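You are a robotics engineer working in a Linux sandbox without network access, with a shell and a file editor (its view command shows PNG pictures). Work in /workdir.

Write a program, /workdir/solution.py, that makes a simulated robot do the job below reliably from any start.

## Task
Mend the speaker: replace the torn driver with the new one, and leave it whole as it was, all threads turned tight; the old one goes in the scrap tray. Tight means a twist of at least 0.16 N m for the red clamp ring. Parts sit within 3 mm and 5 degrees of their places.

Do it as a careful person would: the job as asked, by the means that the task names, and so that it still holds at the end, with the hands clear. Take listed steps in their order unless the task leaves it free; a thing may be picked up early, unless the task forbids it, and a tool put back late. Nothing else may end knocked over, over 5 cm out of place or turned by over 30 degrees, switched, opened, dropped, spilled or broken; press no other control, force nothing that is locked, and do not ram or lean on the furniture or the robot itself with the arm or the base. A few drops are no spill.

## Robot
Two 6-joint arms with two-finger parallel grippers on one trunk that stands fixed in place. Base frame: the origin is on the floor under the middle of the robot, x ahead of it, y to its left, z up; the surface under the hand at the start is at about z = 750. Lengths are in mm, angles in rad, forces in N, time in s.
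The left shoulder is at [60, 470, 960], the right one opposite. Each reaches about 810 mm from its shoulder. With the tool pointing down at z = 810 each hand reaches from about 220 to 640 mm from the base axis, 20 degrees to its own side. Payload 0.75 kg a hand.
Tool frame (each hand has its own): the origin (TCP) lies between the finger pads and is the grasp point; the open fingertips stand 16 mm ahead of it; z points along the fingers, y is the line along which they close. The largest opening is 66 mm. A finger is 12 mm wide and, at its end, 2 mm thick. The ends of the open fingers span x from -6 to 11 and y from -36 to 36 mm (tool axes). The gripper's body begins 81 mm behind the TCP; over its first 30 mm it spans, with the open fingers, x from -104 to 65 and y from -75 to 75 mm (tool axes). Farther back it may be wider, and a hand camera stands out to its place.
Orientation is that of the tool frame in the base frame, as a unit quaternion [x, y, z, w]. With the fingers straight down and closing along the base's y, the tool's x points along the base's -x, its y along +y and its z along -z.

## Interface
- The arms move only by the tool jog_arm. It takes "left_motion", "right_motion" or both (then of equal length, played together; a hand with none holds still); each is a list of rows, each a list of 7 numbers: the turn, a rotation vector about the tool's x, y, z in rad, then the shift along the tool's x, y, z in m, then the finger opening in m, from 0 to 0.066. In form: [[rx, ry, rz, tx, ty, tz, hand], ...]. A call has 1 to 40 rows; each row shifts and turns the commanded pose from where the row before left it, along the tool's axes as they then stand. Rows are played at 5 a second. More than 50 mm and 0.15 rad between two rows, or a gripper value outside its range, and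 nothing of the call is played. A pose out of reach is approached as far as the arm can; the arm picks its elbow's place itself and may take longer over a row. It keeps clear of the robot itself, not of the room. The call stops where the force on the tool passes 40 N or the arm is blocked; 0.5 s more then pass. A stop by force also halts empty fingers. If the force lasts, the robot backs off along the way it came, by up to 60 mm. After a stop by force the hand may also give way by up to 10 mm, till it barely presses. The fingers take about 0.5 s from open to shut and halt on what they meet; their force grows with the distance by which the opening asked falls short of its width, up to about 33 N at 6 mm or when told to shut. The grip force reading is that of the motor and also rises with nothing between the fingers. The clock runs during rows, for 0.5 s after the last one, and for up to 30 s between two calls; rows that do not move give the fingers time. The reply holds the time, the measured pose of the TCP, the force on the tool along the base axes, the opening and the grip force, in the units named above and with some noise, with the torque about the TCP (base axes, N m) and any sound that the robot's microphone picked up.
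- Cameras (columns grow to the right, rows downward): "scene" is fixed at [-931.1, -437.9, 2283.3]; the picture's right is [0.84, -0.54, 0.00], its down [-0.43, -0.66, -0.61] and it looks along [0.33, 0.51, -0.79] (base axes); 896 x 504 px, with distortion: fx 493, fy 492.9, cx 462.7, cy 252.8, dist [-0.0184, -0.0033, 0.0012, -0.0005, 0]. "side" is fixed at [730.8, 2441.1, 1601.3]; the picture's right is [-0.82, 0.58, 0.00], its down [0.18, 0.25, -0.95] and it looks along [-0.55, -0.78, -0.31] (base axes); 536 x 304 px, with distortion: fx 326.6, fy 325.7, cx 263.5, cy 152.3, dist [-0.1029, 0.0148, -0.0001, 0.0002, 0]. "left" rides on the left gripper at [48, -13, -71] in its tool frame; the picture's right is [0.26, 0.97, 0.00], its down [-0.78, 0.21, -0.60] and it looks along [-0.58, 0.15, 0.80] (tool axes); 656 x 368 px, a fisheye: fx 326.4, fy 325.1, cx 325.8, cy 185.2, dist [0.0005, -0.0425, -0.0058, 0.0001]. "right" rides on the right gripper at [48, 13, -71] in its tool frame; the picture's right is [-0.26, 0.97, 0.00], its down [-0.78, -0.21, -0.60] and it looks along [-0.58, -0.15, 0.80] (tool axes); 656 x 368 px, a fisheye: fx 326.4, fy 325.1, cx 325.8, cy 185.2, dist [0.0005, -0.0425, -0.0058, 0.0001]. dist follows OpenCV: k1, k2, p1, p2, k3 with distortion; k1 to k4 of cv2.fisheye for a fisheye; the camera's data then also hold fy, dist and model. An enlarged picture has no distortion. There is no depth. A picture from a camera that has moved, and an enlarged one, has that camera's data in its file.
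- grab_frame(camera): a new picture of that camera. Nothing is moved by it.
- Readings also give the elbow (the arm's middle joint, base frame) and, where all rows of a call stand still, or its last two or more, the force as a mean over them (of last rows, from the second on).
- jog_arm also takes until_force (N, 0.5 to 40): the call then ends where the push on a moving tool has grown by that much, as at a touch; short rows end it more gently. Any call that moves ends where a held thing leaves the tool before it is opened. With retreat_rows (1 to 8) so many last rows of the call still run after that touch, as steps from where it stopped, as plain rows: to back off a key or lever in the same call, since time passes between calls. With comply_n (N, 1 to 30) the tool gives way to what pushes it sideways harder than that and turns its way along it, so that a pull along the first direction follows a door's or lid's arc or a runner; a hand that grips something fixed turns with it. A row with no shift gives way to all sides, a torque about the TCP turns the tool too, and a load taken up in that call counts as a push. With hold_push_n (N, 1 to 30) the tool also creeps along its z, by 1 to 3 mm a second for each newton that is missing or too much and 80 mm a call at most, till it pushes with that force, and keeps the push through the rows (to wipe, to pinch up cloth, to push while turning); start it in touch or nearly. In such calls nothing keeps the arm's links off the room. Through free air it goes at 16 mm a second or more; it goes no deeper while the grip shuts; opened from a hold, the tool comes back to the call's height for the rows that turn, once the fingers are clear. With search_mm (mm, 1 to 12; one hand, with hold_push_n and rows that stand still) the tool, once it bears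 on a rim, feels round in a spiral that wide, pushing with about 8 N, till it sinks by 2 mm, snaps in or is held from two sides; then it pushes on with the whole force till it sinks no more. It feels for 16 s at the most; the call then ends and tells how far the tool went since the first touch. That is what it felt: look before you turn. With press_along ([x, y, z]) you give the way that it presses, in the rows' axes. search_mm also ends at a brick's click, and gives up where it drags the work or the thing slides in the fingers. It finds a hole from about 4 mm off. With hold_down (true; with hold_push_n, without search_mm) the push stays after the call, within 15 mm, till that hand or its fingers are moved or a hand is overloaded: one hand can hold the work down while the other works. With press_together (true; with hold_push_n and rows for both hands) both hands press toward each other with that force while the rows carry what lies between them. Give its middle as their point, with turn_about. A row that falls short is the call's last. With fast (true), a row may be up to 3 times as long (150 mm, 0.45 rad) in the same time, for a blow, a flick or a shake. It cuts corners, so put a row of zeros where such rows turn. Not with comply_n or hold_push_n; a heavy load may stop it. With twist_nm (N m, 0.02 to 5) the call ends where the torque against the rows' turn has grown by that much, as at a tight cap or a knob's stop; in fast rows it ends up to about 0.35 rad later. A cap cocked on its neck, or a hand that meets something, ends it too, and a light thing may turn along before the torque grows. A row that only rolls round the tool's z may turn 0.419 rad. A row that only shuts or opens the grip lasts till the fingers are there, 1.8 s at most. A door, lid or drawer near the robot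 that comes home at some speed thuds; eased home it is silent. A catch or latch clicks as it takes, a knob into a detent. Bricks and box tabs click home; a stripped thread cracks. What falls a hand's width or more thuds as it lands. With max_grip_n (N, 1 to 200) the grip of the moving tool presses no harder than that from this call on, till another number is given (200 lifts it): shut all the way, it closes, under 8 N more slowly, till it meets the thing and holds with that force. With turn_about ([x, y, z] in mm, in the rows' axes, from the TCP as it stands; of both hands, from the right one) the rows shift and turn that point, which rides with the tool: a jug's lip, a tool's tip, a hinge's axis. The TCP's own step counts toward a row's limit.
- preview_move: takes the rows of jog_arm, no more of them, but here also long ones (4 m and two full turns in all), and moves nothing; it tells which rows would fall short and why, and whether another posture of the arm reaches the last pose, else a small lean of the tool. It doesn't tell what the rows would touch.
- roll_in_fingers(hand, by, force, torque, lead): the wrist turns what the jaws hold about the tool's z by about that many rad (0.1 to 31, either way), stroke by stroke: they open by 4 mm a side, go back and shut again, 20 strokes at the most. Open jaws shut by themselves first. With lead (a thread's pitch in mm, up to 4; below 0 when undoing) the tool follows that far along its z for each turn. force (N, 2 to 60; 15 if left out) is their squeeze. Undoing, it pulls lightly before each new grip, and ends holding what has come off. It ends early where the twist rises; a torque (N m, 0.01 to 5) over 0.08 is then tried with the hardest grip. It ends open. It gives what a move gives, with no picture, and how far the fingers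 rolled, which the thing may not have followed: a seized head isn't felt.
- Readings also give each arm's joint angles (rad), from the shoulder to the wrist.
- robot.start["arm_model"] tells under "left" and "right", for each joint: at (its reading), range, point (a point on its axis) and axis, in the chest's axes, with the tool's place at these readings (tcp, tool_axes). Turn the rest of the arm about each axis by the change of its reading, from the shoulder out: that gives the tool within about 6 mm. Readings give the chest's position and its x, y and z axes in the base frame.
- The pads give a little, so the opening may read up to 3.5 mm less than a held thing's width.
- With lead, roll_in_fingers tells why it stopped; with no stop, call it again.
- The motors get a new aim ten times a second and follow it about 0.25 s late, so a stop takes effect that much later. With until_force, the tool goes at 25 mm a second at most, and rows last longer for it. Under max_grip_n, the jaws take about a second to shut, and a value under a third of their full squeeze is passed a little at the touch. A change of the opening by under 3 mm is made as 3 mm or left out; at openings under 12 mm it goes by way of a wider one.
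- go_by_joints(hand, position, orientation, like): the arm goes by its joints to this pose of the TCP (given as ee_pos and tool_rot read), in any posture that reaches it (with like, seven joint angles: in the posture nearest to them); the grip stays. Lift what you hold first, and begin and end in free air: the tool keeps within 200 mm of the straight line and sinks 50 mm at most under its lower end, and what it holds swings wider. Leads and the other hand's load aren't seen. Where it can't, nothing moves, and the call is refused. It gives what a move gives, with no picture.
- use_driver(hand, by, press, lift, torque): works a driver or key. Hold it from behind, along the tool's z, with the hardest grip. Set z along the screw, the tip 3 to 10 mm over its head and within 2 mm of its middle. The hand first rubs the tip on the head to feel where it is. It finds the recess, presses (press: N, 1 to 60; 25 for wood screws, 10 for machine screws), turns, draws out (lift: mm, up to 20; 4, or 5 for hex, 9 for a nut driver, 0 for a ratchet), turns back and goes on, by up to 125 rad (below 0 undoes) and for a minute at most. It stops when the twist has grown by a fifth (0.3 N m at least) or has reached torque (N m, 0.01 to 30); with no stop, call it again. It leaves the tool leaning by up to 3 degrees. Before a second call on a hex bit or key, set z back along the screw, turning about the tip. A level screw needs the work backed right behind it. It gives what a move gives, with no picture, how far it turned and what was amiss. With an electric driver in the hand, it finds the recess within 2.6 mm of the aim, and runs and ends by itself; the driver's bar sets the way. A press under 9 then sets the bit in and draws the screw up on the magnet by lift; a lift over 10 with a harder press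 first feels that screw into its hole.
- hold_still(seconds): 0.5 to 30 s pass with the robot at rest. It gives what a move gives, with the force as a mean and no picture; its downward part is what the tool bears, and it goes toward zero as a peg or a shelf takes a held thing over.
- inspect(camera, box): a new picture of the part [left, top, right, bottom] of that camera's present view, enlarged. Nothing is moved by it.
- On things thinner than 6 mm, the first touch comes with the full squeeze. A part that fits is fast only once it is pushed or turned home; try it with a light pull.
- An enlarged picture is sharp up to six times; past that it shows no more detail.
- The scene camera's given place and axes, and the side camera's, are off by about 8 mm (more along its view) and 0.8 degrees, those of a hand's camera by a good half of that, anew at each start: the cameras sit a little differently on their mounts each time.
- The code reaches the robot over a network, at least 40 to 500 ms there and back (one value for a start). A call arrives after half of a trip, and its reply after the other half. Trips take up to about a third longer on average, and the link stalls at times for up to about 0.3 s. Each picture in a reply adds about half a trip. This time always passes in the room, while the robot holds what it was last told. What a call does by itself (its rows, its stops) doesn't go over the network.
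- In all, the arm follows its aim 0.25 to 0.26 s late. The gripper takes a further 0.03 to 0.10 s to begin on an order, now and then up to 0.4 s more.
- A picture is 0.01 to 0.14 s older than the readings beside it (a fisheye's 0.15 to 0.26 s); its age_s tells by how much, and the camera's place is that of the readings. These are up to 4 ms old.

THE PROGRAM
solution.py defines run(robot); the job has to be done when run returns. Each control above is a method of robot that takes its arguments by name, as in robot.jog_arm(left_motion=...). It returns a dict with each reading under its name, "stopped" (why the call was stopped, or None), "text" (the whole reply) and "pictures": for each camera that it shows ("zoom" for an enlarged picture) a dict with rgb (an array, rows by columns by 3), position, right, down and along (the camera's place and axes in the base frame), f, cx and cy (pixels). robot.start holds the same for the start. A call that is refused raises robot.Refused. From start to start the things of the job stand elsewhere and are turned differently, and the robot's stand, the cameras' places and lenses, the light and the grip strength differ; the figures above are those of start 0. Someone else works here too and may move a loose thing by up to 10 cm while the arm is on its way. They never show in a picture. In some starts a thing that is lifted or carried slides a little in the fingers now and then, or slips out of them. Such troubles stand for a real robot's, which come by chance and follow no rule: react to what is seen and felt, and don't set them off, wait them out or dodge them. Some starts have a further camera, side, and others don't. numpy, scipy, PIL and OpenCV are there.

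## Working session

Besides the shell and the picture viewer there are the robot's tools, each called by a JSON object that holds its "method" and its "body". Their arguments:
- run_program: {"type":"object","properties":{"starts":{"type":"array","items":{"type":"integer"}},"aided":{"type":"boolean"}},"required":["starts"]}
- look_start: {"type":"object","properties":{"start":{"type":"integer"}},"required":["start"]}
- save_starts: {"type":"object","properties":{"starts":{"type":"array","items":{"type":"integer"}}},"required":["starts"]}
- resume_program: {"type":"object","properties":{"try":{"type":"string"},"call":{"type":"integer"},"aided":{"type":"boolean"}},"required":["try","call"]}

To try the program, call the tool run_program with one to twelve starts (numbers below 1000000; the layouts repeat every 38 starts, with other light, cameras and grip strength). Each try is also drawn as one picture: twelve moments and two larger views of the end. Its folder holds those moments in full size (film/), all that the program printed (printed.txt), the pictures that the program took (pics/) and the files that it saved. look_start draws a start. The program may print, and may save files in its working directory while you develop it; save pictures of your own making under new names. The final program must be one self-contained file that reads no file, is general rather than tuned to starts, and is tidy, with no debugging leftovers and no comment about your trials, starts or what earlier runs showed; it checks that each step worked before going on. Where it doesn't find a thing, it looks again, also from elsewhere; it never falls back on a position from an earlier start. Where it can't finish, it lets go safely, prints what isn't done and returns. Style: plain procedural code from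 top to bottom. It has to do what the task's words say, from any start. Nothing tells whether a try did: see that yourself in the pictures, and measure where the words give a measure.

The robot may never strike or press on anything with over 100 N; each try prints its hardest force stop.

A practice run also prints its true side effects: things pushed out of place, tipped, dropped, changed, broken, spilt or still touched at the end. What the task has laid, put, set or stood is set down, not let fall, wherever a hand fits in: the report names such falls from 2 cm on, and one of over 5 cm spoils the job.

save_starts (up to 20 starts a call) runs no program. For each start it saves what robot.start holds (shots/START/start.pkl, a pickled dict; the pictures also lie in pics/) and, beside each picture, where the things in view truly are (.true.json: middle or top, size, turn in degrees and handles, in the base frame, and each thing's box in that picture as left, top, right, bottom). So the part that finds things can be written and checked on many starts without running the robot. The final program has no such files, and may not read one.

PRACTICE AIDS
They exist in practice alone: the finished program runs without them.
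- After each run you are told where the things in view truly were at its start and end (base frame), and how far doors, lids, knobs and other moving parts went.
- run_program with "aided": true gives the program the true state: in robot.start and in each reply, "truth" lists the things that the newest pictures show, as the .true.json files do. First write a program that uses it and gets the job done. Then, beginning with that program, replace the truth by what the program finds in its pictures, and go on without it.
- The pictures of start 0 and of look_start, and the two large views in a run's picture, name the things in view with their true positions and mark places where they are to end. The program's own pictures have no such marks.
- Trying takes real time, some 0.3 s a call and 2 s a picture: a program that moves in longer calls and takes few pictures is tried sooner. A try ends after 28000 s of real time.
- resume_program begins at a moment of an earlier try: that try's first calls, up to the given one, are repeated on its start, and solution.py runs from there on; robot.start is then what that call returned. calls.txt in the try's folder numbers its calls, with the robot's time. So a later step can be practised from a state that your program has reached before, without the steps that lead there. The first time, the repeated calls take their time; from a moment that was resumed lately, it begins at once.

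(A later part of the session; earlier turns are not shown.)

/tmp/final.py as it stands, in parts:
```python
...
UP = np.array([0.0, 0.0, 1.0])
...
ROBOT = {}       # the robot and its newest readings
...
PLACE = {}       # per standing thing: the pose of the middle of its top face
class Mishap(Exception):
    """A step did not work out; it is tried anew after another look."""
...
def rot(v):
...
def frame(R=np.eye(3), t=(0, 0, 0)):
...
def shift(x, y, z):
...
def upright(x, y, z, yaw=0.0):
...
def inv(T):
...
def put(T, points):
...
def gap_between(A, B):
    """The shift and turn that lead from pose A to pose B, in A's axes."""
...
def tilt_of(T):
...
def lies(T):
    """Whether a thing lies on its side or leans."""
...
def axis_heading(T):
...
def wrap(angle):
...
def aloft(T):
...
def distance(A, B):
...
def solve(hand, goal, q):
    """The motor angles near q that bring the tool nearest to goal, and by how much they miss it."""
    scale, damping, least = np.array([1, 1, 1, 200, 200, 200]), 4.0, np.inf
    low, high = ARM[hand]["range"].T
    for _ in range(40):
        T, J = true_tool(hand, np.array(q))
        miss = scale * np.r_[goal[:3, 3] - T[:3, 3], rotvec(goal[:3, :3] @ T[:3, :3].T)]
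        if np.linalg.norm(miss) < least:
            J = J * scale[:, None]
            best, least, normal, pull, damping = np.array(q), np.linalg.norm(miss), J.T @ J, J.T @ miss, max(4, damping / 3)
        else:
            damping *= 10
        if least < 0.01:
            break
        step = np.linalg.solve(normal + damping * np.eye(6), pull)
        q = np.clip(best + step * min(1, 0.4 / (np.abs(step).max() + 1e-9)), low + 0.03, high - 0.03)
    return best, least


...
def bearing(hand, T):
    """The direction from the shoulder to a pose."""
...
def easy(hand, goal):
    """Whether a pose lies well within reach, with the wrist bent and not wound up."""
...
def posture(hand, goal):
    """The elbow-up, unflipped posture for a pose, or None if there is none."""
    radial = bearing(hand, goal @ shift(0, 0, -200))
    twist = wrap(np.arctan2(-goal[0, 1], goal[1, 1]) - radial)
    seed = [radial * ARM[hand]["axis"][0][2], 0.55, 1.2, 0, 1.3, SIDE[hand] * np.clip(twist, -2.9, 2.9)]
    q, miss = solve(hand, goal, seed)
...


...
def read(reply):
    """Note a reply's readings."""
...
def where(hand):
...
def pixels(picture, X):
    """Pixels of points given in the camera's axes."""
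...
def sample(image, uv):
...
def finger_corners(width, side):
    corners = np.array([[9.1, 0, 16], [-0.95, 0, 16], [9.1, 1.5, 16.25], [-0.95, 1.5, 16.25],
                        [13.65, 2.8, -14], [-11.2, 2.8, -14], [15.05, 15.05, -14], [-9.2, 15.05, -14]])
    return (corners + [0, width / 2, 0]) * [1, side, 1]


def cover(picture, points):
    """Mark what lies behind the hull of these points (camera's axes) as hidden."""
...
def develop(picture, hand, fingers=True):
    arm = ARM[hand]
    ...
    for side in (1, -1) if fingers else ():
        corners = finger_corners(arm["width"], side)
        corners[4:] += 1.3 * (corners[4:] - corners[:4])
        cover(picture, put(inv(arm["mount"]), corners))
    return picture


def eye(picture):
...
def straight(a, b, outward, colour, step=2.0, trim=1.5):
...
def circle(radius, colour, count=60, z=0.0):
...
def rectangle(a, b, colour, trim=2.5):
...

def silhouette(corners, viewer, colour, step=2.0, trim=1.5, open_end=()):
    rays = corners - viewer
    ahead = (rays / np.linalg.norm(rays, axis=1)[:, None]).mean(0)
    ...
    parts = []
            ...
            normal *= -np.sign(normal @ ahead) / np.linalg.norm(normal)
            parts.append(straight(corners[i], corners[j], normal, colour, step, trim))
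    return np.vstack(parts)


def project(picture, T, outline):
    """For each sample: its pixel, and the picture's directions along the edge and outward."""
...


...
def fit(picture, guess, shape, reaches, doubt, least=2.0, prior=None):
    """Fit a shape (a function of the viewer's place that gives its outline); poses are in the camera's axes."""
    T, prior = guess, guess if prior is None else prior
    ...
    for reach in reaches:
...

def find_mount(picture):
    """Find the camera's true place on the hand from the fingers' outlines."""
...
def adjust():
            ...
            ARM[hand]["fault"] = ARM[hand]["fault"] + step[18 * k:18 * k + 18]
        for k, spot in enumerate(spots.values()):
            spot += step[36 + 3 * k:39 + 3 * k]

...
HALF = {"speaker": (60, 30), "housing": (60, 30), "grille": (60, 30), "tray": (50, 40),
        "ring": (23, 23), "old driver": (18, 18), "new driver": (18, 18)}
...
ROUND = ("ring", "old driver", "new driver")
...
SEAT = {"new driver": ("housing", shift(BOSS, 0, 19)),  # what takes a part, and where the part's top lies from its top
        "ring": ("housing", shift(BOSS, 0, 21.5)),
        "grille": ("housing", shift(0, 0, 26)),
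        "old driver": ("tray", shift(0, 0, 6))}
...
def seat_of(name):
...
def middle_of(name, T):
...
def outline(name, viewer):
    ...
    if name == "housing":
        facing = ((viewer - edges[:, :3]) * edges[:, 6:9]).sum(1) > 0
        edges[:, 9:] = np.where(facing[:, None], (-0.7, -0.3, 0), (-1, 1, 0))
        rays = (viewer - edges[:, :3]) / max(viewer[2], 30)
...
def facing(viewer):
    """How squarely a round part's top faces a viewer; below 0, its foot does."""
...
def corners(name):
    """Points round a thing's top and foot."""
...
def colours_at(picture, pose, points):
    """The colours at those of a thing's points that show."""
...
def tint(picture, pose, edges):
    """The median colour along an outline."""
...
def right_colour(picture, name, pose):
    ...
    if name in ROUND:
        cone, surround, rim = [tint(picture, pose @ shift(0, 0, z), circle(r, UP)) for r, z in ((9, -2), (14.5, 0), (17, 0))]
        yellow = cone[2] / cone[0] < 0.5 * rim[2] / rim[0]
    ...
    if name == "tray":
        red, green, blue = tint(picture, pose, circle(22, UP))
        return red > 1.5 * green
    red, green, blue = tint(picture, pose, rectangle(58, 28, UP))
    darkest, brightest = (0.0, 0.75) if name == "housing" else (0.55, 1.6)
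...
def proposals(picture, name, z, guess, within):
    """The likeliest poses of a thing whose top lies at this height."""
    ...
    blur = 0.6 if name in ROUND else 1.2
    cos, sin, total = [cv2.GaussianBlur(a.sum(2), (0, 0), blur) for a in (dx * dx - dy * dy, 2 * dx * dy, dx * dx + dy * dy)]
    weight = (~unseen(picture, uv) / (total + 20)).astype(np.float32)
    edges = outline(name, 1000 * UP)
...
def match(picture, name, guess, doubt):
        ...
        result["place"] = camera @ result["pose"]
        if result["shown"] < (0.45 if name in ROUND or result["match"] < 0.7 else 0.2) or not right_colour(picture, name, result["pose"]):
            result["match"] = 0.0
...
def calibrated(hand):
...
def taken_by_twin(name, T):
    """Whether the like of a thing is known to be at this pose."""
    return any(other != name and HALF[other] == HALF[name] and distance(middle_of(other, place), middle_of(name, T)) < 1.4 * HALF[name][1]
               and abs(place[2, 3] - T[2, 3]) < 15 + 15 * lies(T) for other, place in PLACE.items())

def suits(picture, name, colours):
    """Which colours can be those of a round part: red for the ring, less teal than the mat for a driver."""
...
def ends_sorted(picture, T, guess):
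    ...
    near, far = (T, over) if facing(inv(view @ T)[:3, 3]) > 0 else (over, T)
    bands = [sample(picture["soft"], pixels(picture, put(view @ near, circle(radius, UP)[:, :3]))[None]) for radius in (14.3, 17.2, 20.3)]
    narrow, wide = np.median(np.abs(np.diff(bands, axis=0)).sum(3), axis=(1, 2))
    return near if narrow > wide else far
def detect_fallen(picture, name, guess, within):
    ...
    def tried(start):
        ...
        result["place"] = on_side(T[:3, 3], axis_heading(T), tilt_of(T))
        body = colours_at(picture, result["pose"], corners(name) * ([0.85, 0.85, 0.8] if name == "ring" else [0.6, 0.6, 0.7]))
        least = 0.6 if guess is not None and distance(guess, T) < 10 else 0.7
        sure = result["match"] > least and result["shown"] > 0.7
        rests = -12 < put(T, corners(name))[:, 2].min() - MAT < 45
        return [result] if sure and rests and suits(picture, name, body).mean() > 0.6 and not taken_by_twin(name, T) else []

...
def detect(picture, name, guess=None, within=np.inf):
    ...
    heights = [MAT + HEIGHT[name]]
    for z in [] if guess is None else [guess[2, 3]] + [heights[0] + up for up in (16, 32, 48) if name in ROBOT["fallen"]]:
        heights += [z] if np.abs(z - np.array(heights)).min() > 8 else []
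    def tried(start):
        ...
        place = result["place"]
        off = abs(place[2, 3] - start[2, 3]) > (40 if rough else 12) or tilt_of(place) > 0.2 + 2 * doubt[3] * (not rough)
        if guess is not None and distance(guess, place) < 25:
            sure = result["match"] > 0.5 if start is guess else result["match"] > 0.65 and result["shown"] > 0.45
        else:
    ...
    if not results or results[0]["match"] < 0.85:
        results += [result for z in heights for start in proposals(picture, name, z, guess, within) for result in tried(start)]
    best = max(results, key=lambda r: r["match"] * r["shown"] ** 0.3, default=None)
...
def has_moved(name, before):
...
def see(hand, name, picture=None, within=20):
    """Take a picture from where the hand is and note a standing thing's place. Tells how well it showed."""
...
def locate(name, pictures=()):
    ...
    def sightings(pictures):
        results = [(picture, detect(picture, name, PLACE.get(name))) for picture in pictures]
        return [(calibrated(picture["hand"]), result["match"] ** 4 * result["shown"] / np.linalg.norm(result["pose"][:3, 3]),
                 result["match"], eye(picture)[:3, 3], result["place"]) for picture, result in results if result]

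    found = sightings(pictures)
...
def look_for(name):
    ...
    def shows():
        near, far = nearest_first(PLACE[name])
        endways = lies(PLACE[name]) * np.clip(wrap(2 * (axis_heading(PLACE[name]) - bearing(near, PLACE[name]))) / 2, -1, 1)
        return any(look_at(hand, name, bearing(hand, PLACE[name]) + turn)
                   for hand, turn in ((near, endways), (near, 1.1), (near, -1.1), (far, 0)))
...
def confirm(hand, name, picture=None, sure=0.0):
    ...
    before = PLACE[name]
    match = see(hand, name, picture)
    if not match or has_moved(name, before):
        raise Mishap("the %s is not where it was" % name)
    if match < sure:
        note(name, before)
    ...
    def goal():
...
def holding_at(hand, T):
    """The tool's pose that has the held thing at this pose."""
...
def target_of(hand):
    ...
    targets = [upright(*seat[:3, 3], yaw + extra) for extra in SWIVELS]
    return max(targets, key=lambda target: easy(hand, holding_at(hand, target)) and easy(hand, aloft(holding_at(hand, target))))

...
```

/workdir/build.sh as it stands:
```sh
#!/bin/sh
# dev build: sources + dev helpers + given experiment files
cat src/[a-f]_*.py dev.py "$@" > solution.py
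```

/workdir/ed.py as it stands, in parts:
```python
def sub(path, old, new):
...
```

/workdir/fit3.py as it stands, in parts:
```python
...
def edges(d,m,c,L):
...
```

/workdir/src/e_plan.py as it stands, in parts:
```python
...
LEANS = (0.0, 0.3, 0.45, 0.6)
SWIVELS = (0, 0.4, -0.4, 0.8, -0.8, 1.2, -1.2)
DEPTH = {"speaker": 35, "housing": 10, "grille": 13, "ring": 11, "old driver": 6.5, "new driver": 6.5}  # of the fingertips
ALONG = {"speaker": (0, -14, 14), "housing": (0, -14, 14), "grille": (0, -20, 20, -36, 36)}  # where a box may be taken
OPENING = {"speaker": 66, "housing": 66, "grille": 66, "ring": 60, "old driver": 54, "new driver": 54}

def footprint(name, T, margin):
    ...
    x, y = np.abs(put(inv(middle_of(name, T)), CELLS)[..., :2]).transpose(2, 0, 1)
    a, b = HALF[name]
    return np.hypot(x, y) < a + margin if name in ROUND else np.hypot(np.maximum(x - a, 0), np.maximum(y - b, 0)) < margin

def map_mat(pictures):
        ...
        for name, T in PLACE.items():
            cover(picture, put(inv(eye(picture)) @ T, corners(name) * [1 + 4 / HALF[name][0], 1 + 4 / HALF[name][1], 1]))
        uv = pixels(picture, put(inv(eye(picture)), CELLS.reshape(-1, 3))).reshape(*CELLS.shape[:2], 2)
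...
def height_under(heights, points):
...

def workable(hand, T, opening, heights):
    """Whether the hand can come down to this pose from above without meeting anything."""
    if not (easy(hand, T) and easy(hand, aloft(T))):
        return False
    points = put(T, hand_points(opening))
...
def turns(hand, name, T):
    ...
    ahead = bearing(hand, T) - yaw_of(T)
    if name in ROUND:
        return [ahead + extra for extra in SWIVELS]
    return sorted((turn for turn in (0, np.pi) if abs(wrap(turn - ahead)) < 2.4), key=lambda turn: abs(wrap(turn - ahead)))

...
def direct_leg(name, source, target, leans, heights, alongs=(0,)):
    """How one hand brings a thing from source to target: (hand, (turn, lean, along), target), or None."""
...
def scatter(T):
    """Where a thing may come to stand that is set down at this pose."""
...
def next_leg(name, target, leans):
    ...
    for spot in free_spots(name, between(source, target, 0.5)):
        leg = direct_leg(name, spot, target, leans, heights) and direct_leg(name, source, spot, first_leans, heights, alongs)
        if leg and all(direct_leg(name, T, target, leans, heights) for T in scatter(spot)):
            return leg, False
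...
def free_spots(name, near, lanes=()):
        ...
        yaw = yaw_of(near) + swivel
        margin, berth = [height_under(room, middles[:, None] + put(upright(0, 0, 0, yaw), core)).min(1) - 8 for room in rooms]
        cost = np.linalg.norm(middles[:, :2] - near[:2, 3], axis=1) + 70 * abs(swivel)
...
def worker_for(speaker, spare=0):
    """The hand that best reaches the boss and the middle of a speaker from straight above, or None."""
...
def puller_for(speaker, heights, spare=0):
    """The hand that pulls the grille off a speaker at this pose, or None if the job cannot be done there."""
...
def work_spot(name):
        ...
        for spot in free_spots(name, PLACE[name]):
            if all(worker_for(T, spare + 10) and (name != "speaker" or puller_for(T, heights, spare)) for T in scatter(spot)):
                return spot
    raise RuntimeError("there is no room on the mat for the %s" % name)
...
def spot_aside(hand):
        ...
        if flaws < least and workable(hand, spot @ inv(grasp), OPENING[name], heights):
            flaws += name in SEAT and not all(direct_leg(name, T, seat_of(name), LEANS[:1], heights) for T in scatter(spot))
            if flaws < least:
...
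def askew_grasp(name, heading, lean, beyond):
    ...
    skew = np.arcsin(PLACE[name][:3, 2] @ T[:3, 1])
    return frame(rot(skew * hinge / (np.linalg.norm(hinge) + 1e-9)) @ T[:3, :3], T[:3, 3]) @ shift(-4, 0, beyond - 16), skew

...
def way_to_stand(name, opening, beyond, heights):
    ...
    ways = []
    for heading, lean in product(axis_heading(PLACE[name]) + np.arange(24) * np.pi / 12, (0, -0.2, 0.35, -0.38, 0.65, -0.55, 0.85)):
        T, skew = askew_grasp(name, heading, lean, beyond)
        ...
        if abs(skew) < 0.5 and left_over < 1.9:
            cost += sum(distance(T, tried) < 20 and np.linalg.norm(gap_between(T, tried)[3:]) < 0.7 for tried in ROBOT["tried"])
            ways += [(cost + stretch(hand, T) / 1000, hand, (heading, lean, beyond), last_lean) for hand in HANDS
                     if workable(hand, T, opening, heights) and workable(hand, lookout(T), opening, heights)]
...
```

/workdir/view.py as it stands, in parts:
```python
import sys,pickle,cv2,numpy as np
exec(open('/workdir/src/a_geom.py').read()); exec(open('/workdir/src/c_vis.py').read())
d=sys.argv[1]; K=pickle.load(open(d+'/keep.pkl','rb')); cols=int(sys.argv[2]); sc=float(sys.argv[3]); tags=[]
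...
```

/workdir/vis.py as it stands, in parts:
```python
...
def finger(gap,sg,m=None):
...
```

```bash
cd /workdir && python - <<'EOF'
from ed import *
import re
A,B,C,D,E,F='a_geom.py','b_move.py','c_vis.py','d_find.py','e_plan.py','f_job.py'
sub(A,'''            best, least, normal, pull, damping = np.array(q), np.linalg.norm(miss), J.T @ J, J.T @ miss, max(4, damping / 3)
''','''            best, least, normal, pull = np.array(q), np.linalg.norm(miss), J.T @ J, J.T @ miss
            damping = max(4, damping / 3)
''')
sub(A,'''    twist = wrap(np.arctan2(-goal[0, 1], goal[1, 1]) - radial)''','''    turn = wrap(np.arctan2(-goal[0, 1], goal[1, 1]) - radial)''')
sub(A,'np.clip(twist, -2.9, 2.9)','np.clip(turn, -2.9, 2.9)')
# c_vis shadows
s=open('src/'+C).read()
s=s.replace('''    corners = np.array([[9.1, 0, 16], [-0.95, 0, 16], [9.1, 1.5, 16.25], [-0.95, 1.5, 16.25],
                        [13.65, 2.8, -14], [-11.2, 2.8, -14], [15.05, 15.05, -14], [-9.2, 15.05, -14]])
    return (corners + [0, width / 2, 0]) * [1, side, 1]''','''    finger = np.array([[9.1, 0, 16], [-0.95, 0, 16], [9.1, 1.5, 16.25], [-0.95, 1.5, 16.25],
                       [13.65, 2.8, -14], [-11.2, 2.8, -14], [15.05, 15.05, -14], [-9.2, 15.05, -14]])
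    return (finger + [0, width / 2, 0]) * [1, side, 1]''')
s=s.replace('''        corners = finger_corners(arm["width"], side)
        corners[4:] += 1.3 * (corners[4:] - corners[:4])
        cover(picture, put(inv(arm["mount"]), corners))''','''        finger = finger_corners(arm["width"], side)
        finger[4:] += 1.3 * (finger[4:] - finger[:4])
        cover(picture, put(inv(arm["mount"]), finger))''')
s=s.replace('def silhouette(corners, viewer','def silhouette(body, viewer').replace('rays = corners - viewer','rays = body - viewer').replace('straight(corners[i], corners[j]','straight(body[i], body[j]')
a=s.index('def project('); b=s.index('def find_mount(')
t=s[a:b]
t=re.sub(r'(?<!")\boutline\b(?=[\[,\)\}:]| =)', 'table', t).replace('gives its table)','gives its outline)')
s=s[:a]+t+s[b:]
s=s.replace('''        for k, spot in enumerate(spots.values()):
            spot += step''','''        for k, spot in enumerate(spots.values()):
            spot[:] += step''')
open('src/'+C,'w').write(s)
sub(D,'''        facing = ((viewer - edges[:, :3]) * edges[:, 6:9]).sum(1) > 0
        edges[:, 9:] = np.where(facing[:, None],''','''        in_front = ((viewer - edges[:, :3]) * edges[:, 6:9]).sum(1) > 0
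        edges[:, 9:] = np.where(in_front[:, None],''')
sub(D,'''        cone, surround, rim = [tint(picture, pose @ shift(0, 0, z), circle(r, UP)) for r, z in ((9, -2), (14.5, 0), (17, 0))]''',
'''        cone, surround, rim = [tint(picture, pose, circle(r, UP, z=z)) for r, z in ((9, -2), (14.5, 0), (17, 0))]''')
sub(D,'''        red, green, blue = tint(picture, pose, circle(22, UP))''','''        red, green, _ = tint(picture, pose, circle(22, UP))''')
sub(D,'''    red, green, blue = tint(picture, pose, rectangle(58, 28, UP))''','''    red, green, _ = tint(picture, pose, rectangle(58, 28, UP))''')
sub(D,'''    cos, sin, total = [cv2.GaussianBlur(a.sum(2), (0, 0), blur) for a in (dx * dx - dy * dy, 2 * dx * dy, dx * dx + dy * dy)]''',
'''    cos, sin, total = [cv2.GaussianBlur(a.sum(2), (0, 0), blur)
                       for a in (dx * dx - dy * dy, 2 * dx * dy, dx * dx + dy * dy)]''')
sub(D,'''        if result["shown"] < (0.45 if name in ROUND or result["match"] < 0.7 else 0.2) or not right_colour(picture, name, result["pose"]):''',
'''        least = 0.45 if name in ROUND or result["match"] < 0.7 else 0.2
        if result["shown"] < least or not right_colour(picture, name, result["pose"]):''')
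sub(D,'''    return any(other != name and HALF[other] == HALF[name] and distance(middle_of(other, place), middle_of(name, T)) < 1.4 * HALF[name][1]
               and abs(place[2, 3] - T[2, 3]) < 15 + 15 * lies(T) for other, place in PLACE.items())''',
'''    twins = [(other, place) for other, place in PLACE.items() if other != name and HALF[other] == HALF[name]]
    return any(distance(middle_of(other, place), middle_of(name, T)) < 1.4 * HALF[name][1]
               and abs(place[2, 3] - T[2, 3]) < 15 + 15 * lies(T) for other, place in twins)''')
sub(D,'''    bands = [sample(picture["soft"], pixels(picture, put(view @ near, circle(radius, UP)[:, :3]))[None]) for radius in (14.3, 17.2, 20.3)]''',
'''    bands = [sample(picture["soft"], pixels(picture, put(view @ near, circle(radius, UP)[:, :3]))[None])
             for radius in (14.3, 17.2, 20.3)]''')
sub(D,'''        body = colours_at(picture, result["pose"], corners(name) * ([0.85, 0.85, 0.8] if name == "ring" else [0.6, 0.6, 0.7]))
''','''        core = corners(name) * ([0.85, 0.85, 0.8] if name == "ring" else [0.6, 0.6, 0.7])
        coloured = suits(picture, name, colours_at(picture, result["pose"], core)).sum() > 0.6 * shows(picture, result, core)
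''') if False else None
sub(D,'''        body = colours_at(picture, result["pose"], corners(name) * ([0.85, 0.85, 0.8] if name == "ring" else [0.6, 0.6, 0.7]))
''','''        core = corners(name) * ([0.85, 0.85, 0.8] if name == "ring" else [0.6, 0.6, 0.7])
''')
sub(D,'''        return [result] if sure and rests and suits(picture, name, body).mean() > 0.6 and not taken_by_twin(name, T) else []''',
'''        sure = sure and rests and suits(picture, name, colours_at(picture, result["pose"], core)).mean() > 0.6
        return [result] if sure and not taken_by_twin(name, T) else []''')
sub(D,'''    for z in [] if guess is None else [guess[2, 3]] + [heights[0] + up for up in (16, 32, 48) if name in ROBOT["fallen"]]:''',
'''    perched = [heights[0] + up for up in (16, 32, 48) if name in ROBOT["fallen"]]
    for z in [] if guess is None else [guess[2, 3]] + perched:''')
sub(D,'''        off = abs(place[2, 3] - start[2, 3]) > (40 if rough else 12) or tilt_of(place) > 0.2 + 2 * doubt[3] * (not rough)
''','''        off = abs(place[2, 3] - start[2, 3]) > (40 if rough else 12)
        off = off or tilt_of(place) > 0.2 + 2 * doubt[3] * (not rough)
''')
sub(D,'''        results += [result for z in heights for start in proposals(picture, name, z, guess, within) for result in tried(start)]''',
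'''        starts = [start for z in heights for start in proposals(picture, name, z, guess, within)]
        results += [result for start in starts for result in tried(start)]''')
sub(D,'''        return [(calibrated(picture["hand"]), result["match"] ** 4 * result["shown"] / np.linalg.norm(result["pose"][:3, 3]),
                 result["match"], eye(picture)[:3, 3], result["place"]) for picture, result in results if result]''',
'''        return [(calibrated(picture["hand"]),
                 result["match"] ** 4 * result["shown"] / np.linalg.norm(result["pose"][:3, 3]),
                 result["match"], eye(picture)[:3, 3], result["place"]) for picture, result in results if result]''')
sub(D,'''        endways = lies(PLACE[name]) * np.clip(wrap(2 * (axis_heading(PLACE[name]) - bearing(near, PLACE[name]))) / 2, -1, 1)
''','''        across = wrap(2 * (axis_heading(PLACE[name]) - bearing(near, PLACE[name]))) / 2
        endways = np.clip(across, -1, 1) if lies(PLACE[name]) else 0
''')
sub(E,'''DEPTH = {"speaker": 35, "housing": 10, "grille": 13, "ring": 11, "old driver": 6.5, "new driver": 6.5}  # of the fingertips
ALONG = {"speaker": (0, -14, 14), "housing": (0, -14, 14), "grille": (0, -20, 20, -36, 36)}  # where a box may be taken
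''','''# How far the fingertips go down a thing's sides, where along a box they may, and how wide they open for it.
DEPTH = {"speaker": 35, "housing": 10, "grille": 13, "ring": 11, "old driver": 6.5, "new driver": 6.5}
ALONG = {"speaker": (0, -14, 14), "housing": (0, -14, 14), "grille": (0, -20, 20, -36, 36)}
''')
sub(E,'''    return np.hypot(x, y) < a + margin if name in ROUND else np.hypot(np.maximum(x - a, 0), np.maximum(y - b, 0)) < margin''',
'''    if name in ROUND:
        return np.hypot(x, y) < a + margin
    return np.hypot(np.maximum(x - a, 0), np.maximum(y - b, 0)) < margin''')
sub(E,'''            cover(picture, put(inv(eye(picture)) @ T, corners(name) * [1 + 4 / HALF[name][0], 1 + 4 / HALF[name][1], 1]))''',
'''            a, b = HALF[name]
            cover(picture, put(inv(eye(picture)) @ T, corners(name) * [1 + 4 / a, 1 + 4 / b, 1]))''')
sub(E,'''    return sorted((turn for turn in (0, np.pi) if abs(wrap(turn - ahead)) < 2.4), key=lambda turn: abs(wrap(turn - ahead)))''',
'''    awkwardness = {turn: abs(wrap(turn - ahead)) for turn in (0, np.pi)}
    return [turn for turn in sorted(awkwardness, key=awkwardness.get) if awkwardness[turn] < 2.4]''')
sub(E,'''        leg = direct_leg(name, spot, target, leans, heights) and direct_leg(name, source, spot, first_leans, heights, alongs)
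''','''        onward = direct_leg(name, spot, target, leans, heights)
        leg = onward and direct_leg(name, source, spot, first_leans, heights, alongs)
''')
sub(E,'''        margin, berth = [height_under(room, middles[:, None] + put(upright(0, 0, 0, yaw), core)).min(1) - 8 for room in rooms]''',
'''        points = middles[:, None] + put(upright(0, 0, 0, yaw), core)
        margin, berth = [height_under(room, points).min(1) - 8 for room in rooms]''')
sub(E,'''            if all(worker_for(T, spare + 10) and (name != "speaker" or puller_for(T, heights, spare)) for T in scatter(spot)):''',
'''            if all(worker_for(T, spare + 10) and (name != "speaker" or puller_for(T, heights, spare))
                   for T in scatter(spot)):''')
sub(E,'''            flaws += name in SEAT and not all(direct_leg(name, T, seat_of(name), LEANS[:1], heights) for T in scatter(spot))''',
'''            if name in SEAT:
                flaws += not all(direct_leg(name, T, seat_of(name), LEANS[:1], heights) for T in scatter(spot))''')
sub(E,'''    return frame(rot(skew * hinge / (np.linalg.norm(hinge) + 1e-9)) @ T[:3, :3], T[:3, 3]) @ shift(-4, 0, beyond - 16), skew''',
'''    T[:3, :3] = rot(skew * hinge / (np.linalg.norm(hinge) + 1e-9)) @ T[:3, :3]
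    return T @ shift(-4, 0, beyond - 16), skew''')
sub(E,'''    for heading, lean in product(axis_heading(PLACE[name]) + np.arange(24) * np.pi / 12, (0, -0.2, 0.35, -0.38, 0.65, -0.55, 0.85)):''',
'''    headings = axis_heading(PLACE[name]) + np.arange(24) * np.pi / 12
    for heading, lean in product(headings, (0, -0.2, 0.35, -0.38, 0.65, -0.55, 0.85)):''')
sub(E,'''            cost += sum(distance(T, tried) < 20 and np.linalg.norm(gap_between(T, tried)[3:]) < 0.7 for tried in ROBOT["tried"])''',
'''            cost += sum(distance(T, tried) < 20 and np.linalg.norm(gap_between(T, tried)[3:]) < 0.7
                        for tried in ROBOT["tried"])''')
sub(F,'''    return max(targets, key=lambda target: easy(hand, holding_at(hand, target)) and easy(hand, aloft(holding_at(hand, target))))''',
'''    return max(targets, key=lambda target: workable(hand, holding_at(hand, target), 0, 0 * ROBOT["bare"]))''') if False else None
sub(F,'''    return max(targets, key=lambda target: easy(hand, holding_at(hand, target)) and easy(hand, aloft(holding_at(hand, target))))''',
'''    return max(targets, key=lambda target: handy(hand, holding_at(hand, target)))''')
sub(E,'''def workable(hand, T, opening, heights):
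    """Whether the hand can come down to this pose from above without meeting anything."""
    if not (easy(hand, T) and easy(hand, aloft(T))):
        return False''','''def handy(hand, T):
    return easy(hand, T) and easy(hand, aloft(T))


def workable(hand, T, opening, heights):
    """Whether the hand can come down to this pose from above without meeting anything."""
    if not handy(hand, T):
        return False''')
sub(F,'''    match = see(hand, name, picture)
    if not match or has_moved(name, before):
        raise Mishap("the %s is not where it was" % name)
    if match < sure:''','''    shown = see(hand, name, picture)
    if not shown or has_moved(name, before):
        raise Mishap("the %s is not where it was" % name)
    if shown < sure:''')
EOF
cat src/[a-f]_*.py > /tmp/final.py; python lint.py 120; sed -n '/^def project/,/^def find_mount/p' src/c_vis.py | grep -n "table\|outline"
```

```text
unused ['run'] dups set()
2151 lines; >120: 0 >130: 0 max 120
1:def project(picture, T, table):
3:    uv = pixels(picture, put(T, table[:, :3]))
4:    along = pixels(picture, put(T, table[:, :3] + 0.05 * table[:, 3:6])) - uv
7:    outward = pixels(picture, put(T, table[:, :3] + 0.05 * table[:, 6:9])) - uv
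11:def find_edges(picture, T, table, reach, least):
13:    X = put(T, table[:, :3])
14:    uv, along, normal = project(picture, T, table)
20:    slope = np.gradient((colours * np.where(on_white[:, None], [0, 1, 0], table[:, 9:12])[:, None]).sum(2), axis=1)
32:    """Fit a shape (a function of the viewer's place that gives its outline); poses are in the camera's axes."""
36:        table = shape(inv(T)[:3, 3])
37:        edges, normal, found, in_view = find_edges(picture, T, table, reach, least)
39:            return {"pose": T, "match": 0.0, "shown": 0.0, "outline": table}
40:        points, edges, normal = table[found, :3], edges[found], normal[found]
53:            "firmness": firmness, "outline": table}
```

```bash
cd /workdir && ./build.sh y2.py && python -c "import solution"
```

```text
(no output)
```

{"method": "run_program", "body": {"starts": [38,39,40,41,42,43,44,45,46,48,49,50], "aided": true}}

```text
start 38: the program ran to its end; ended at 682 s after 347 calls; force stops 0; side effects: none; picture: runs/039_start38/film.png
truly, at the start (base frame, mm): black speaker housing middle [356.0, 71.0, 777.0], turned -88.0 degrees; new driver middle [371.0, -64.0, 769.0], turned -63.0 degrees; grey speaker grille middle [356.0, 71.0, 800.0], turned -88.0 degrees; scrap top [418.0, -215.0, 761.0], turned -90.0 degrees; scrap tray middle [418.0, -215.0, 768.0], turned -90.0 degrees; teal kit board middle [448.0, -5.0, 758.0], turned -90.0 degrees; leaflet middle [738.0, -5.0, 883.0], turned -90.0 degrees
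truly, at the end (base frame, mm): black speaker housing middle [347.0, 74.0, 777.0], turned -88.0 degrees; grey speaker grille middle [347.0, 74.0, 800.0], turned -88.0 degrees; torn driver middle [419.0, -214.0, 773.0], turned -77.0 degrees; scrap top [418.0, -215.0, 761.0], turned -90.0 degrees; scrap tray middle [418.0, -215.0, 768.0], turned -90.0 degrees; teal kit board middle [448.0, -5.0, 758.0], turned -90.0 degrees; yellow cloth middle [704.0, 422.0, 772.0], its own corners [[594.0, 391.0, 751.0], [718.0, 385.0, 751.0], [748.0, 502.0, 751.0], [675.0, 368.0, 772.0]], 18% lying open
truly, parts that move: spares box lid flap turns from 90 (shut) to 0 (open) degrees: 0 at the start, 0 to 0 on the way, 0 at the end; spares box lid turns from 90 (shut) to 0 (open) degrees: -0 at the start, -0 to -0 on the way, -0 at the end
#347 The speaker is mended.

start 39: the program ran to its end; ended at 875 s after 400 calls; force stops 0; side effects: none; picture: runs/039_start39/film.png
truly, at the start (base frame, mm): black speaker housing middle [426.0, -55.0, 777.0], turned -96.0 degrees; new driver middle [351.0, 127.0, 769.0], turned -129.0 degrees; grey speaker grille middle [426.0, -55.0, 800.0], turned -96.0 degrees; scrap top [407.0, -209.0, 761.0], turned -91.0 degrees; teal kit board middle [441.0, 0.0, 758.0], turned -91.0 degrees; scrap tray middle [407.0, -209.0, 768.0], turned -91.0 degrees
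truly, at the end (base frame, mm): black speaker housing middle [426.0, -55.0, 777.0], turned -96.0 degrees; new driver middle [429.0, -33.0, 794.0], turned -141.0 degrees; red clamp ring middle [429.0, -33.0, 800.0], turned -78.0 degrees; grey speaker grille middle [426.0, -55.0, 800.0], turned -97.0 degrees; torn driver middle [408.0, -207.0, 773.0], turned -103.0 degrees; scrap top [407.0, -208.0, 761.0], turned -91.0 degrees; scrap tray middle [407.0, -208.0, 768.0], turned -91.0 degrees; teal kit board middle [441.0, 0.0, 758.0], turned -91.0 degrees; yellow cloth middle [704.0, 422.0, 772.0], its own corners [[594.0, 391.0, 751.0], [717.0, 386.0, 751.0], [748.0, 503.0, 751.0], [675.0, 368.0, 772.0]], 18% lying open
#400 The speaker is mended.

start 40: the program ran to its end; ended at 779 s after 406 calls; force stops 0; side effects: none; picture: runs/039_start40/film.png
truly, at the start (base frame, mm): black speaker housing middle [510.0, 167.0, 777.0], turned -112.0 degrees; new driver middle [377.0, 69.0, 769.0], turned -83.0 degrees; grey speaker grille middle [510.0, 167.0, 800.0], turned -112.0 degrees; scrap top [419.0, -207.0, 761.0], turned -88.0 degrees; teal kit board middle [443.0, 4.0, 758.0], turned -88.0 degrees; scrap tray middle [419.0, -207.0, 768.0], turned -88.0 degrees; leaflet middle [727.0, -7.0, 883.0], turned -89.0 degrees
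truly, at the end (base frame, mm): black speaker housing middle [511.0, 162.0, 777.0], turned -112.0 degrees; grey speaker grille middle [511.0, 162.0, 800.0], turned -112.0 degrees; torn driver middle [419.0, -204.0, 773.0], turned -105.0 degrees; scrap top [419.0, -206.0, 761.0], turned -88.0 degrees; scrap tray middle [419.0, -206.0, 768.0], turned -88.0 degrees; teal kit board middle [443.0, 4.0, 758.0], turned -88.0 degrees; yellow cloth middle [704.0, 422.0, 772.0], its own corners [[594.0, 391.0, 751.0], [718.0, 385.0, 751.0], [748.0, 502.0, 751.0], [675.0, 368.0, 772.0]], 18% lying open
truly, parts that move: spares box lid turns from 90 (shut) to 0 (open) degrees: -0 at the start, -0 to -0 on the way, -0 at the end
#406 The speaker is mended.

start 41: the program ran to its end; ended at 855 s after 442 calls; force stops 0; side effects: none; picture: runs/039_start41/film.png
truly, at the start (base frame, mm): black speaker housing middle [444.0, 24.0, 777.0], turned -120.0 degrees; new driver middle [394.0, 208.0, 769.0], turned -117.0 degrees; grey speaker grille middle [444.0, 24.0, 800.0], turned -120.0 degrees; scrap top [402.0, -221.0, 761.0], turned -90.0 degrees; scrap tray middle [402.0, -221.0, 768.0], turned -90.0 degrees; teal kit board middle [433.0, -11.0, 758.0], turned -90.0 degrees
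truly, at the end (base frame, mm): black speaker housing middle [447.0, 21.0, 777.0], turned -120.0 degrees; grey speaker grille middle [447.0, 21.0, 800.0], turned -120.0 degrees; torn driver middle [401.0, -221.0, 773.0], turned -58.0 degrees; scrap top [402.0, -221.0, 761.0], turned -90.0 degrees; scrap tray middle [402.0, -221.0, 768.0], turned -90.0 degrees; teal kit board middle [434.0, -11.0, 758.0], turned -90.0 degrees; yellow cloth middle [704.0, 422.0, 772.0], its own corners [[594.0, 391.0, 751.0], [718.0, 385.0, 751.0], [748.0, 502.0, 751.0], [675.0, 368.0, 772.0]], 18% lying open
#244 Once more: the new driver is not where it was
#253 Once more: the new driver has moved
#442 The speaker is mended.

start 42: the program ran to its end; ended at 1126 s after 557 calls; force stops 0; side effects: none; picture: runs/039_start42/film.png
truly, at the start (base frame, mm): black speaker housing middle [360.0, -32.0, 777.0], turned -134.0 degrees; new driver middle [318.0, 93.0, 769.0], turned -72.0 degrees; grey speaker grille middle [360.0, -32.0, 800.0], turned -134.0 degrees; scrap top [408.0, -219.0, 761.0], turned -90.0 degrees; teal kit board middle [438.0, -9.0, 758.0], turned -90.0 degrees; scrap tray middle [408.0, -219.0, 768.0], turned -90.0 degrees
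truly, at the end (base frame, mm): black speaker housing middle [361.0, -34.0, 777.0], turned -134.0 degrees; grey speaker grille middle [361.0, -34.0, 800.0], turned -134.0 degrees; torn driver middle [407.0, -218.0, 773.0], turned -115.0 degrees; scrap top [408.0, -219.0, 761.0], turned -90.0 degrees; scrap tray middle [408.0, -219.0, 768.0], turned -90.0 degrees; teal kit board middle [438.0, -9.0, 758.0], turned -90.0 degrees; yellow cloth middle [704.0, 422.0, 772.0], its own corners [[594.0, 391.0, 751.0], [718.0, 385.0, 751.0], [748.0, 502.0, 751.0], [675.0, 368.0, 772.0]], 18% lying open
#239 Once more: the new driver slipped out of the fingers
#557 The speaker is mended.

start 43: the program ran to its end; ended at 976 s after 493 calls; force stops 0; side effects: none; picture: runs/039_start43/film.png
truly, at the start (base frame, mm): black speaker housing middle [437.0, -46.0, 777.0], turned -64.0 degrees; new driver middle [472.0, 161.0, 769.0], turned 66.0 degrees; grey speaker grille middle [437.0, -46.0, 800.0], turned -64.0 degrees; scrap top [468.0, -265.0, 761.0], turned -90.0 degrees; scrap tray middle [468.0, -265.0, 768.0], turned -90.0 degrees; teal kit board middle [498.0, -55.0, 758.0], turned -90.0 degrees
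truly, at the end (base frame, mm): black speaker housing middle [435.0, -48.0, 777.0], turned -64.0 degrees; new driver middle [426.0, -29.0, 794.0], turned 46.0 degrees; grey speaker grille middle [435.0, -48.0, 800.0], turned -64.0 degrees; torn driver middle [468.0, -264.0, 773.0], turned -91.0 degrees; scrap top [468.0, -265.0, 761.0], turned -90.0 degrees; scrap tray middle [468.0, -265.0, 768.0], turned -90.0 degrees; teal kit board middle [498.0, -55.0, 758.0], turned -90.0 degrees
#260 Once more: the ring is not where it was
#281 Once more: the ring has moved
#493 The speaker is mended.

start 44: the program ran to its end; ended at 1007 s after 486 calls; force stops 0; side effects: none; picture: runs/039_start44/film.png
truly, at the start (base frame, mm): black speaker housing middle [407.0, -76.0, 777.0], turned -43.0 degrees; new driver middle [361.0, 41.0, 769.0], turned 99.0 degrees; grey speaker grille middle [407.0, -76.0, 800.0], turned -43.0 degrees; scrap top [418.0, -315.0, 761.0], turned -90.0 degrees; scrap tray middle [418.0, -315.0, 768.0], turned -90.0 degrees; teal kit board middle [448.0, -105.0, 758.0], turned -90.0 degrees
truly, at the end (base frame, mm): black speaker housing middle [406.0, -77.0, 777.0], turned -43.0 degrees; new driver middle [391.0, -62.0, 794.0], turned 76.0 degrees; grey speaker grille middle [406.0, -77.0, 800.0], turned -43.0 degrees; torn driver middle [418.0, -315.0, 773.0], turned -67.0 degrees; scrap top [418.0, -315.0, 761.0], turned -90.0 degrees; scrap tray middle [418.0, -315.0, 768.0], turned -90.0 degrees; teal kit board middle [448.0, -105.0, 758.0], turned -90.0 degrees; yellow cloth middle [704.0, 322.0, 772.0], its own corners [[594.0, 291.0, 751.0], [718.0, 285.0, 751.0], [748.0, 402.0, 751.0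], [675.0, 268.0, 772.0]], 18% lying open
#251 Once more: the new driver is not where it was
#261 Once more: the new driver has moved
#486 The speaker is mended.

start 45: the program ran to its end; ended at 946 s after 436 calls; force stops 0; side effects: none; picture: runs/039_start45/film.png
truly, at the start (base frame, mm): black speaker housing middle [403.0, -94.0, 777.0], turned -144.0 degrees; new driver middle [320.0, 116.0, 769.0], turned -33.0 degrees; grey speaker grille middle [403.0, -94.0, 800.0], turned -144.0 degrees; scrap top [412.0, -223.0, 761.0], turned -89.0 degrees; teal kit board middle [440.0, -13.0, 758.0], turned -89.0 degrees; scrap tray middle [412.0, -223.0, 768.0], turned -89.0 degrees; leaflet middle [726.0, -6.0, 883.0], turned -90.0 degrees
truly, at the end (base frame, mm): black speaker housing middle [404.0, -94.0, 777.0], turned -145.0 degrees; new driver middle [422.0, -82.0, 794.0], turned -118.0 degrees; red clamp ring middle [422.0, -82.0, 800.0], turned -137.0 degrees; grey speaker grille middle [404.0, -94.0, 800.0], turned -145.0 degrees; torn driver middle [414.0, -221.0, 773.0], turned -93.0 degrees; scrap top [412.0, -223.0, 761.0], turned -89.0 degrees; scrap tray middle [412.0, -223.0, 768.0], turned -89.0 degrees; teal kit board middle [440.0, -13.0, 758.0], turned -89.0 degrees; yellow cloth middle [704.0, 422.0, 772.0], its own corners [[594.0, 391.0, 751.0], [718.0, 385.0, 751.0], [748.0, 502.0, 751.0], [675.0, 368.0, 772.0]], 18% lying open
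truly, parts that move: spares box lid turns from 90 (shut) to 0 (open) degrees: -0 at the start, -0 to -0 on the way, -0 at the end
#231 Once more: the new driver is not where it was
#240 Once more: the new driver has moved
#436 The speaker is mended.

start 46: the program ran to its end; ended at 701 s after 385 calls; force stops 0; side effects: none; picture: runs/039_start46/film.png
truly, at the start (base frame, mm): black speaker housing middle [450.0, -74.0, 777.0], turned -118.0 degrees; new driver middle [352.0, 62.0, 769.0], turned 94.0 degrees; grey speaker grille middle [450.0, -74.0, 800.0], turned -118.0 degrees; scrap top [418.0, -215.0, 761.0], turned -90.0 degrees; teal kit board middle [448.0, -5.0, 758.0], turned -90.0 degrees; scrap tray middle [418.0, -215.0, 768.0], turned -90.0 degrees; leaflet middle [738.0, -5.0, 883.0], turned -90.0 degrees
truly, at the end (base frame, mm): black speaker housing middle [449.0, -76.0, 777.0], turned -119.0 degrees; new driver middle [460.0, -56.0, 794.0], turned 51.0 degrees; red clamp ring middle [460.0, -57.0, 800.0], turned -118.0 degrees; grey speaker grille middle [449.0, -76.0, 800.0], turned -119.0 degrees; torn driver middle [419.0, -214.0, 773.0], turned -104.0 degrees; scrap top [418.0, -215.0, 761.0], turned -90.0 degrees; scrap tray middle [418.0, -215.0, 768.0], turned -90.0 degrees; teal kit board middle [448.0, -5.0, 758.0], turned -90.0 degrees; yellow cloth middle [704.0, 422.0, 772.0], its own corners [[594.0, 391.0, 751.0], [718.0, 385.0, 751.0], [748.0, 502.0, 751.0], [675.0, 368.0, 772.0]], 18% lying open
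#385 The speaker is mended.

start 48: the program ran to its end; ended at 770 s after 419 calls; force stops 0; side effects: none; picture: runs/039_start48/film.png
truly, at the start (base frame, mm): black speaker housing middle [458.0, -80.0, 777.0], turned -83.0 degrees; new driver middle [358.0, 187.0, 769.0], turned -90.0 degrees; grey speaker grille middle [458.0, -80.0, 800.0], turned -83.0 degrees; scrap top [408.0, -217.0, 761.0], turned -91.0 degrees; teal kit board middle [440.0, -8.0, 758.0], turned -91.0 degrees; scrap tray middle [408.0, -217.0, 768.0], turned -91.0 degrees
truly, at the end (base frame, mm): black speaker housing middle [459.0, -82.0, 777.0], turned -83.0 degrees; new driver middle [456.0, -60.0, 794.0], turned -113.0 degrees; red clamp ring middle [456.0, -60.0, 800.0], turned -57.0 degrees; grey speaker grille middle [459.0, -82.0, 800.0], turned -83.0 degrees; torn driver middle [409.0, -217.0, 773.0], turned -100.0 degrees; scrap top [408.0, -217.0, 761.0], turned -91.0 degrees; scrap tray middle [408.0, -217.0, 768.0], turned -91.0 degrees; teal kit board middle [440.0, -8.0, 758.0], turned -91.0 degrees; yellow cloth middle [704.0, 422.0, 772.0], its own corners [[594.0, 391.0, 751.0], [717.0, 386.0, 751.0], [748.0, 503.0, 751.0], [675.0, 368.0, 772.0]], 18% lying open
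truly, parts that move: spares box lid turns from 90 (shut) to 0 (open) degrees: -0 at the start, -0 to -0 on the way, -0 at the end
#419 The speaker is mended.

start 49: the program ran to its end; ended at 837 s after 397 calls; force stops 0; side effects: none; picture: runs/039_start49/film.png
truly, at the start (base frame, mm): black speaker housing middle [449.0, 76.0, 777.0], turned -142.0 degrees; new driver middle [344.0, 227.0, 769.0], turned 70.0 degrees; grey speaker grille middle [449.0, 76.0, 800.0], turned -142.0 degrees; scrap top [417.0, -208.0, 761.0], turned -89.0 degrees; scrap tray middle [417.0, -208.0, 768.0], turned -89.0 degrees; teal kit board middle [443.0, 2.0, 758.0], turned -89.0 degrees
truly, at the end (base frame, mm): black speaker housing middle [447.0, 78.0, 777.0], turned -142.0 degrees; grey speaker grille middle [447.0, 78.0, 800.0], turned -142.0 degrees; torn driver middle [419.0, -202.0, 773.0], turned -61.0 degrees; scrap top [417.0, -208.0, 761.0], turned -89.0 degrees; scrap tray middle [417.0, -208.0, 768.0], turned -89.0 degrees; teal kit board middle [443.0, 2.0, 758.0], turned -89.0 degrees; yellow cloth middle [704.0, 422.0, 772.0], its own corners [[594.0, 391.0, 751.0], [717.0, 386.0, 751.0], [748.0, 503.0, 751.0], [675.0, 368.0, 772.0]], 18% lying open
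#397 The speaker is mended.

start 50: the program ran to its end; ended at 321 s after 171 calls; force stops 0; side effects: sp box is still touched; sp grille is still touched; picture: runs/039_start50/film.png
truly, at the start (base frame, mm): black speaker housing middle [493.0, 68.0, 777.0], turned -147.0 degrees; new driver middle [327.0, 108.0, 769.0], turned 83.0 degrees; grey speaker grille middle [493.0, 68.0, 800.0], turned -147.0 degrees; scrap top [417.0, -212.0, 761.0], turned -89.0 degrees; scrap tray middle [417.0, -212.0, 768.0], turned -89.0 degrees; teal kit board middle [445.0, -2.0, 758.0], turned -89.0 degrees
truly, at the end (base frame, mm): black speaker housing middle [371.0, -49.0, 778.0], turned -83.0 degrees; new driver middle [327.0, 108.0, 769.0], turned 83.0 degrees; grey speaker grille middle [371.0, -49.0, 803.0], turned -83.0 degrees; scrap top [417.0, -212.0, 761.0], turned -89.0 degrees; teal kit board middle [445.0, -1.0, 758.0], turned -89.0 degrees; scrap tray middle [417.0, -212.0, 768.0], turned -89.0 degrees; leaflet middle [720.0, -11.0, 883.0], turned -90.0 degrees; yellow cloth middle [704.0, 422.0, 772.0], its own corners [[594.0, 391.0, 751.0], [718.0, 385.0, 751.0], [748.0, 502.0, 751.0], [675.0, 368.0, 772.0]], 18% lying open
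#57 Once more: something lies where the speaker was to stand
#63 Once more: something lies where the speaker was to stand
#69 Once more: something lies where the speaker was to stand
#75 Once more: something lies where the speaker was to stand
#81 Once more: something lies where the speaker was to stand
#87 Once more: something lies where the speaker was to stand
#93 Once more: something lies where the speaker was to stand
#99 Once more: something lies where the speaker was to stand
#105 Once more: something lies where the speaker was to stand
#111 Once more: something lies where the speaker was to stand
#111 Stopped: ten attempts have failed. Not done: take the grille off, take the clamp ring off, put the torn driver in the scrap tray, put the new driver in, screw the clamp ring tight, press the grille on, put the speaker back, clear the hands.
#117 Once more: something lies where the speaker was to stand
#123 Once more: something lies where the speaker was to stand
#129 Once more: something lies where the speaker was to stand
#135 Once more: something lies where the speaker was to stand
#141 Once more: something lies where the speaker was to stand
#147 Once more: something lies where the speaker was to stand
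#153 Once more: something lies where the speaker was to stand
#159 Once more: something lies where the speaker was to stand
#165 Once more: something lies where the speaker was to stand
#171 Once more: something lies where the speaker was to stand
#171 The hands are not clear: ten attempts have failed.
```

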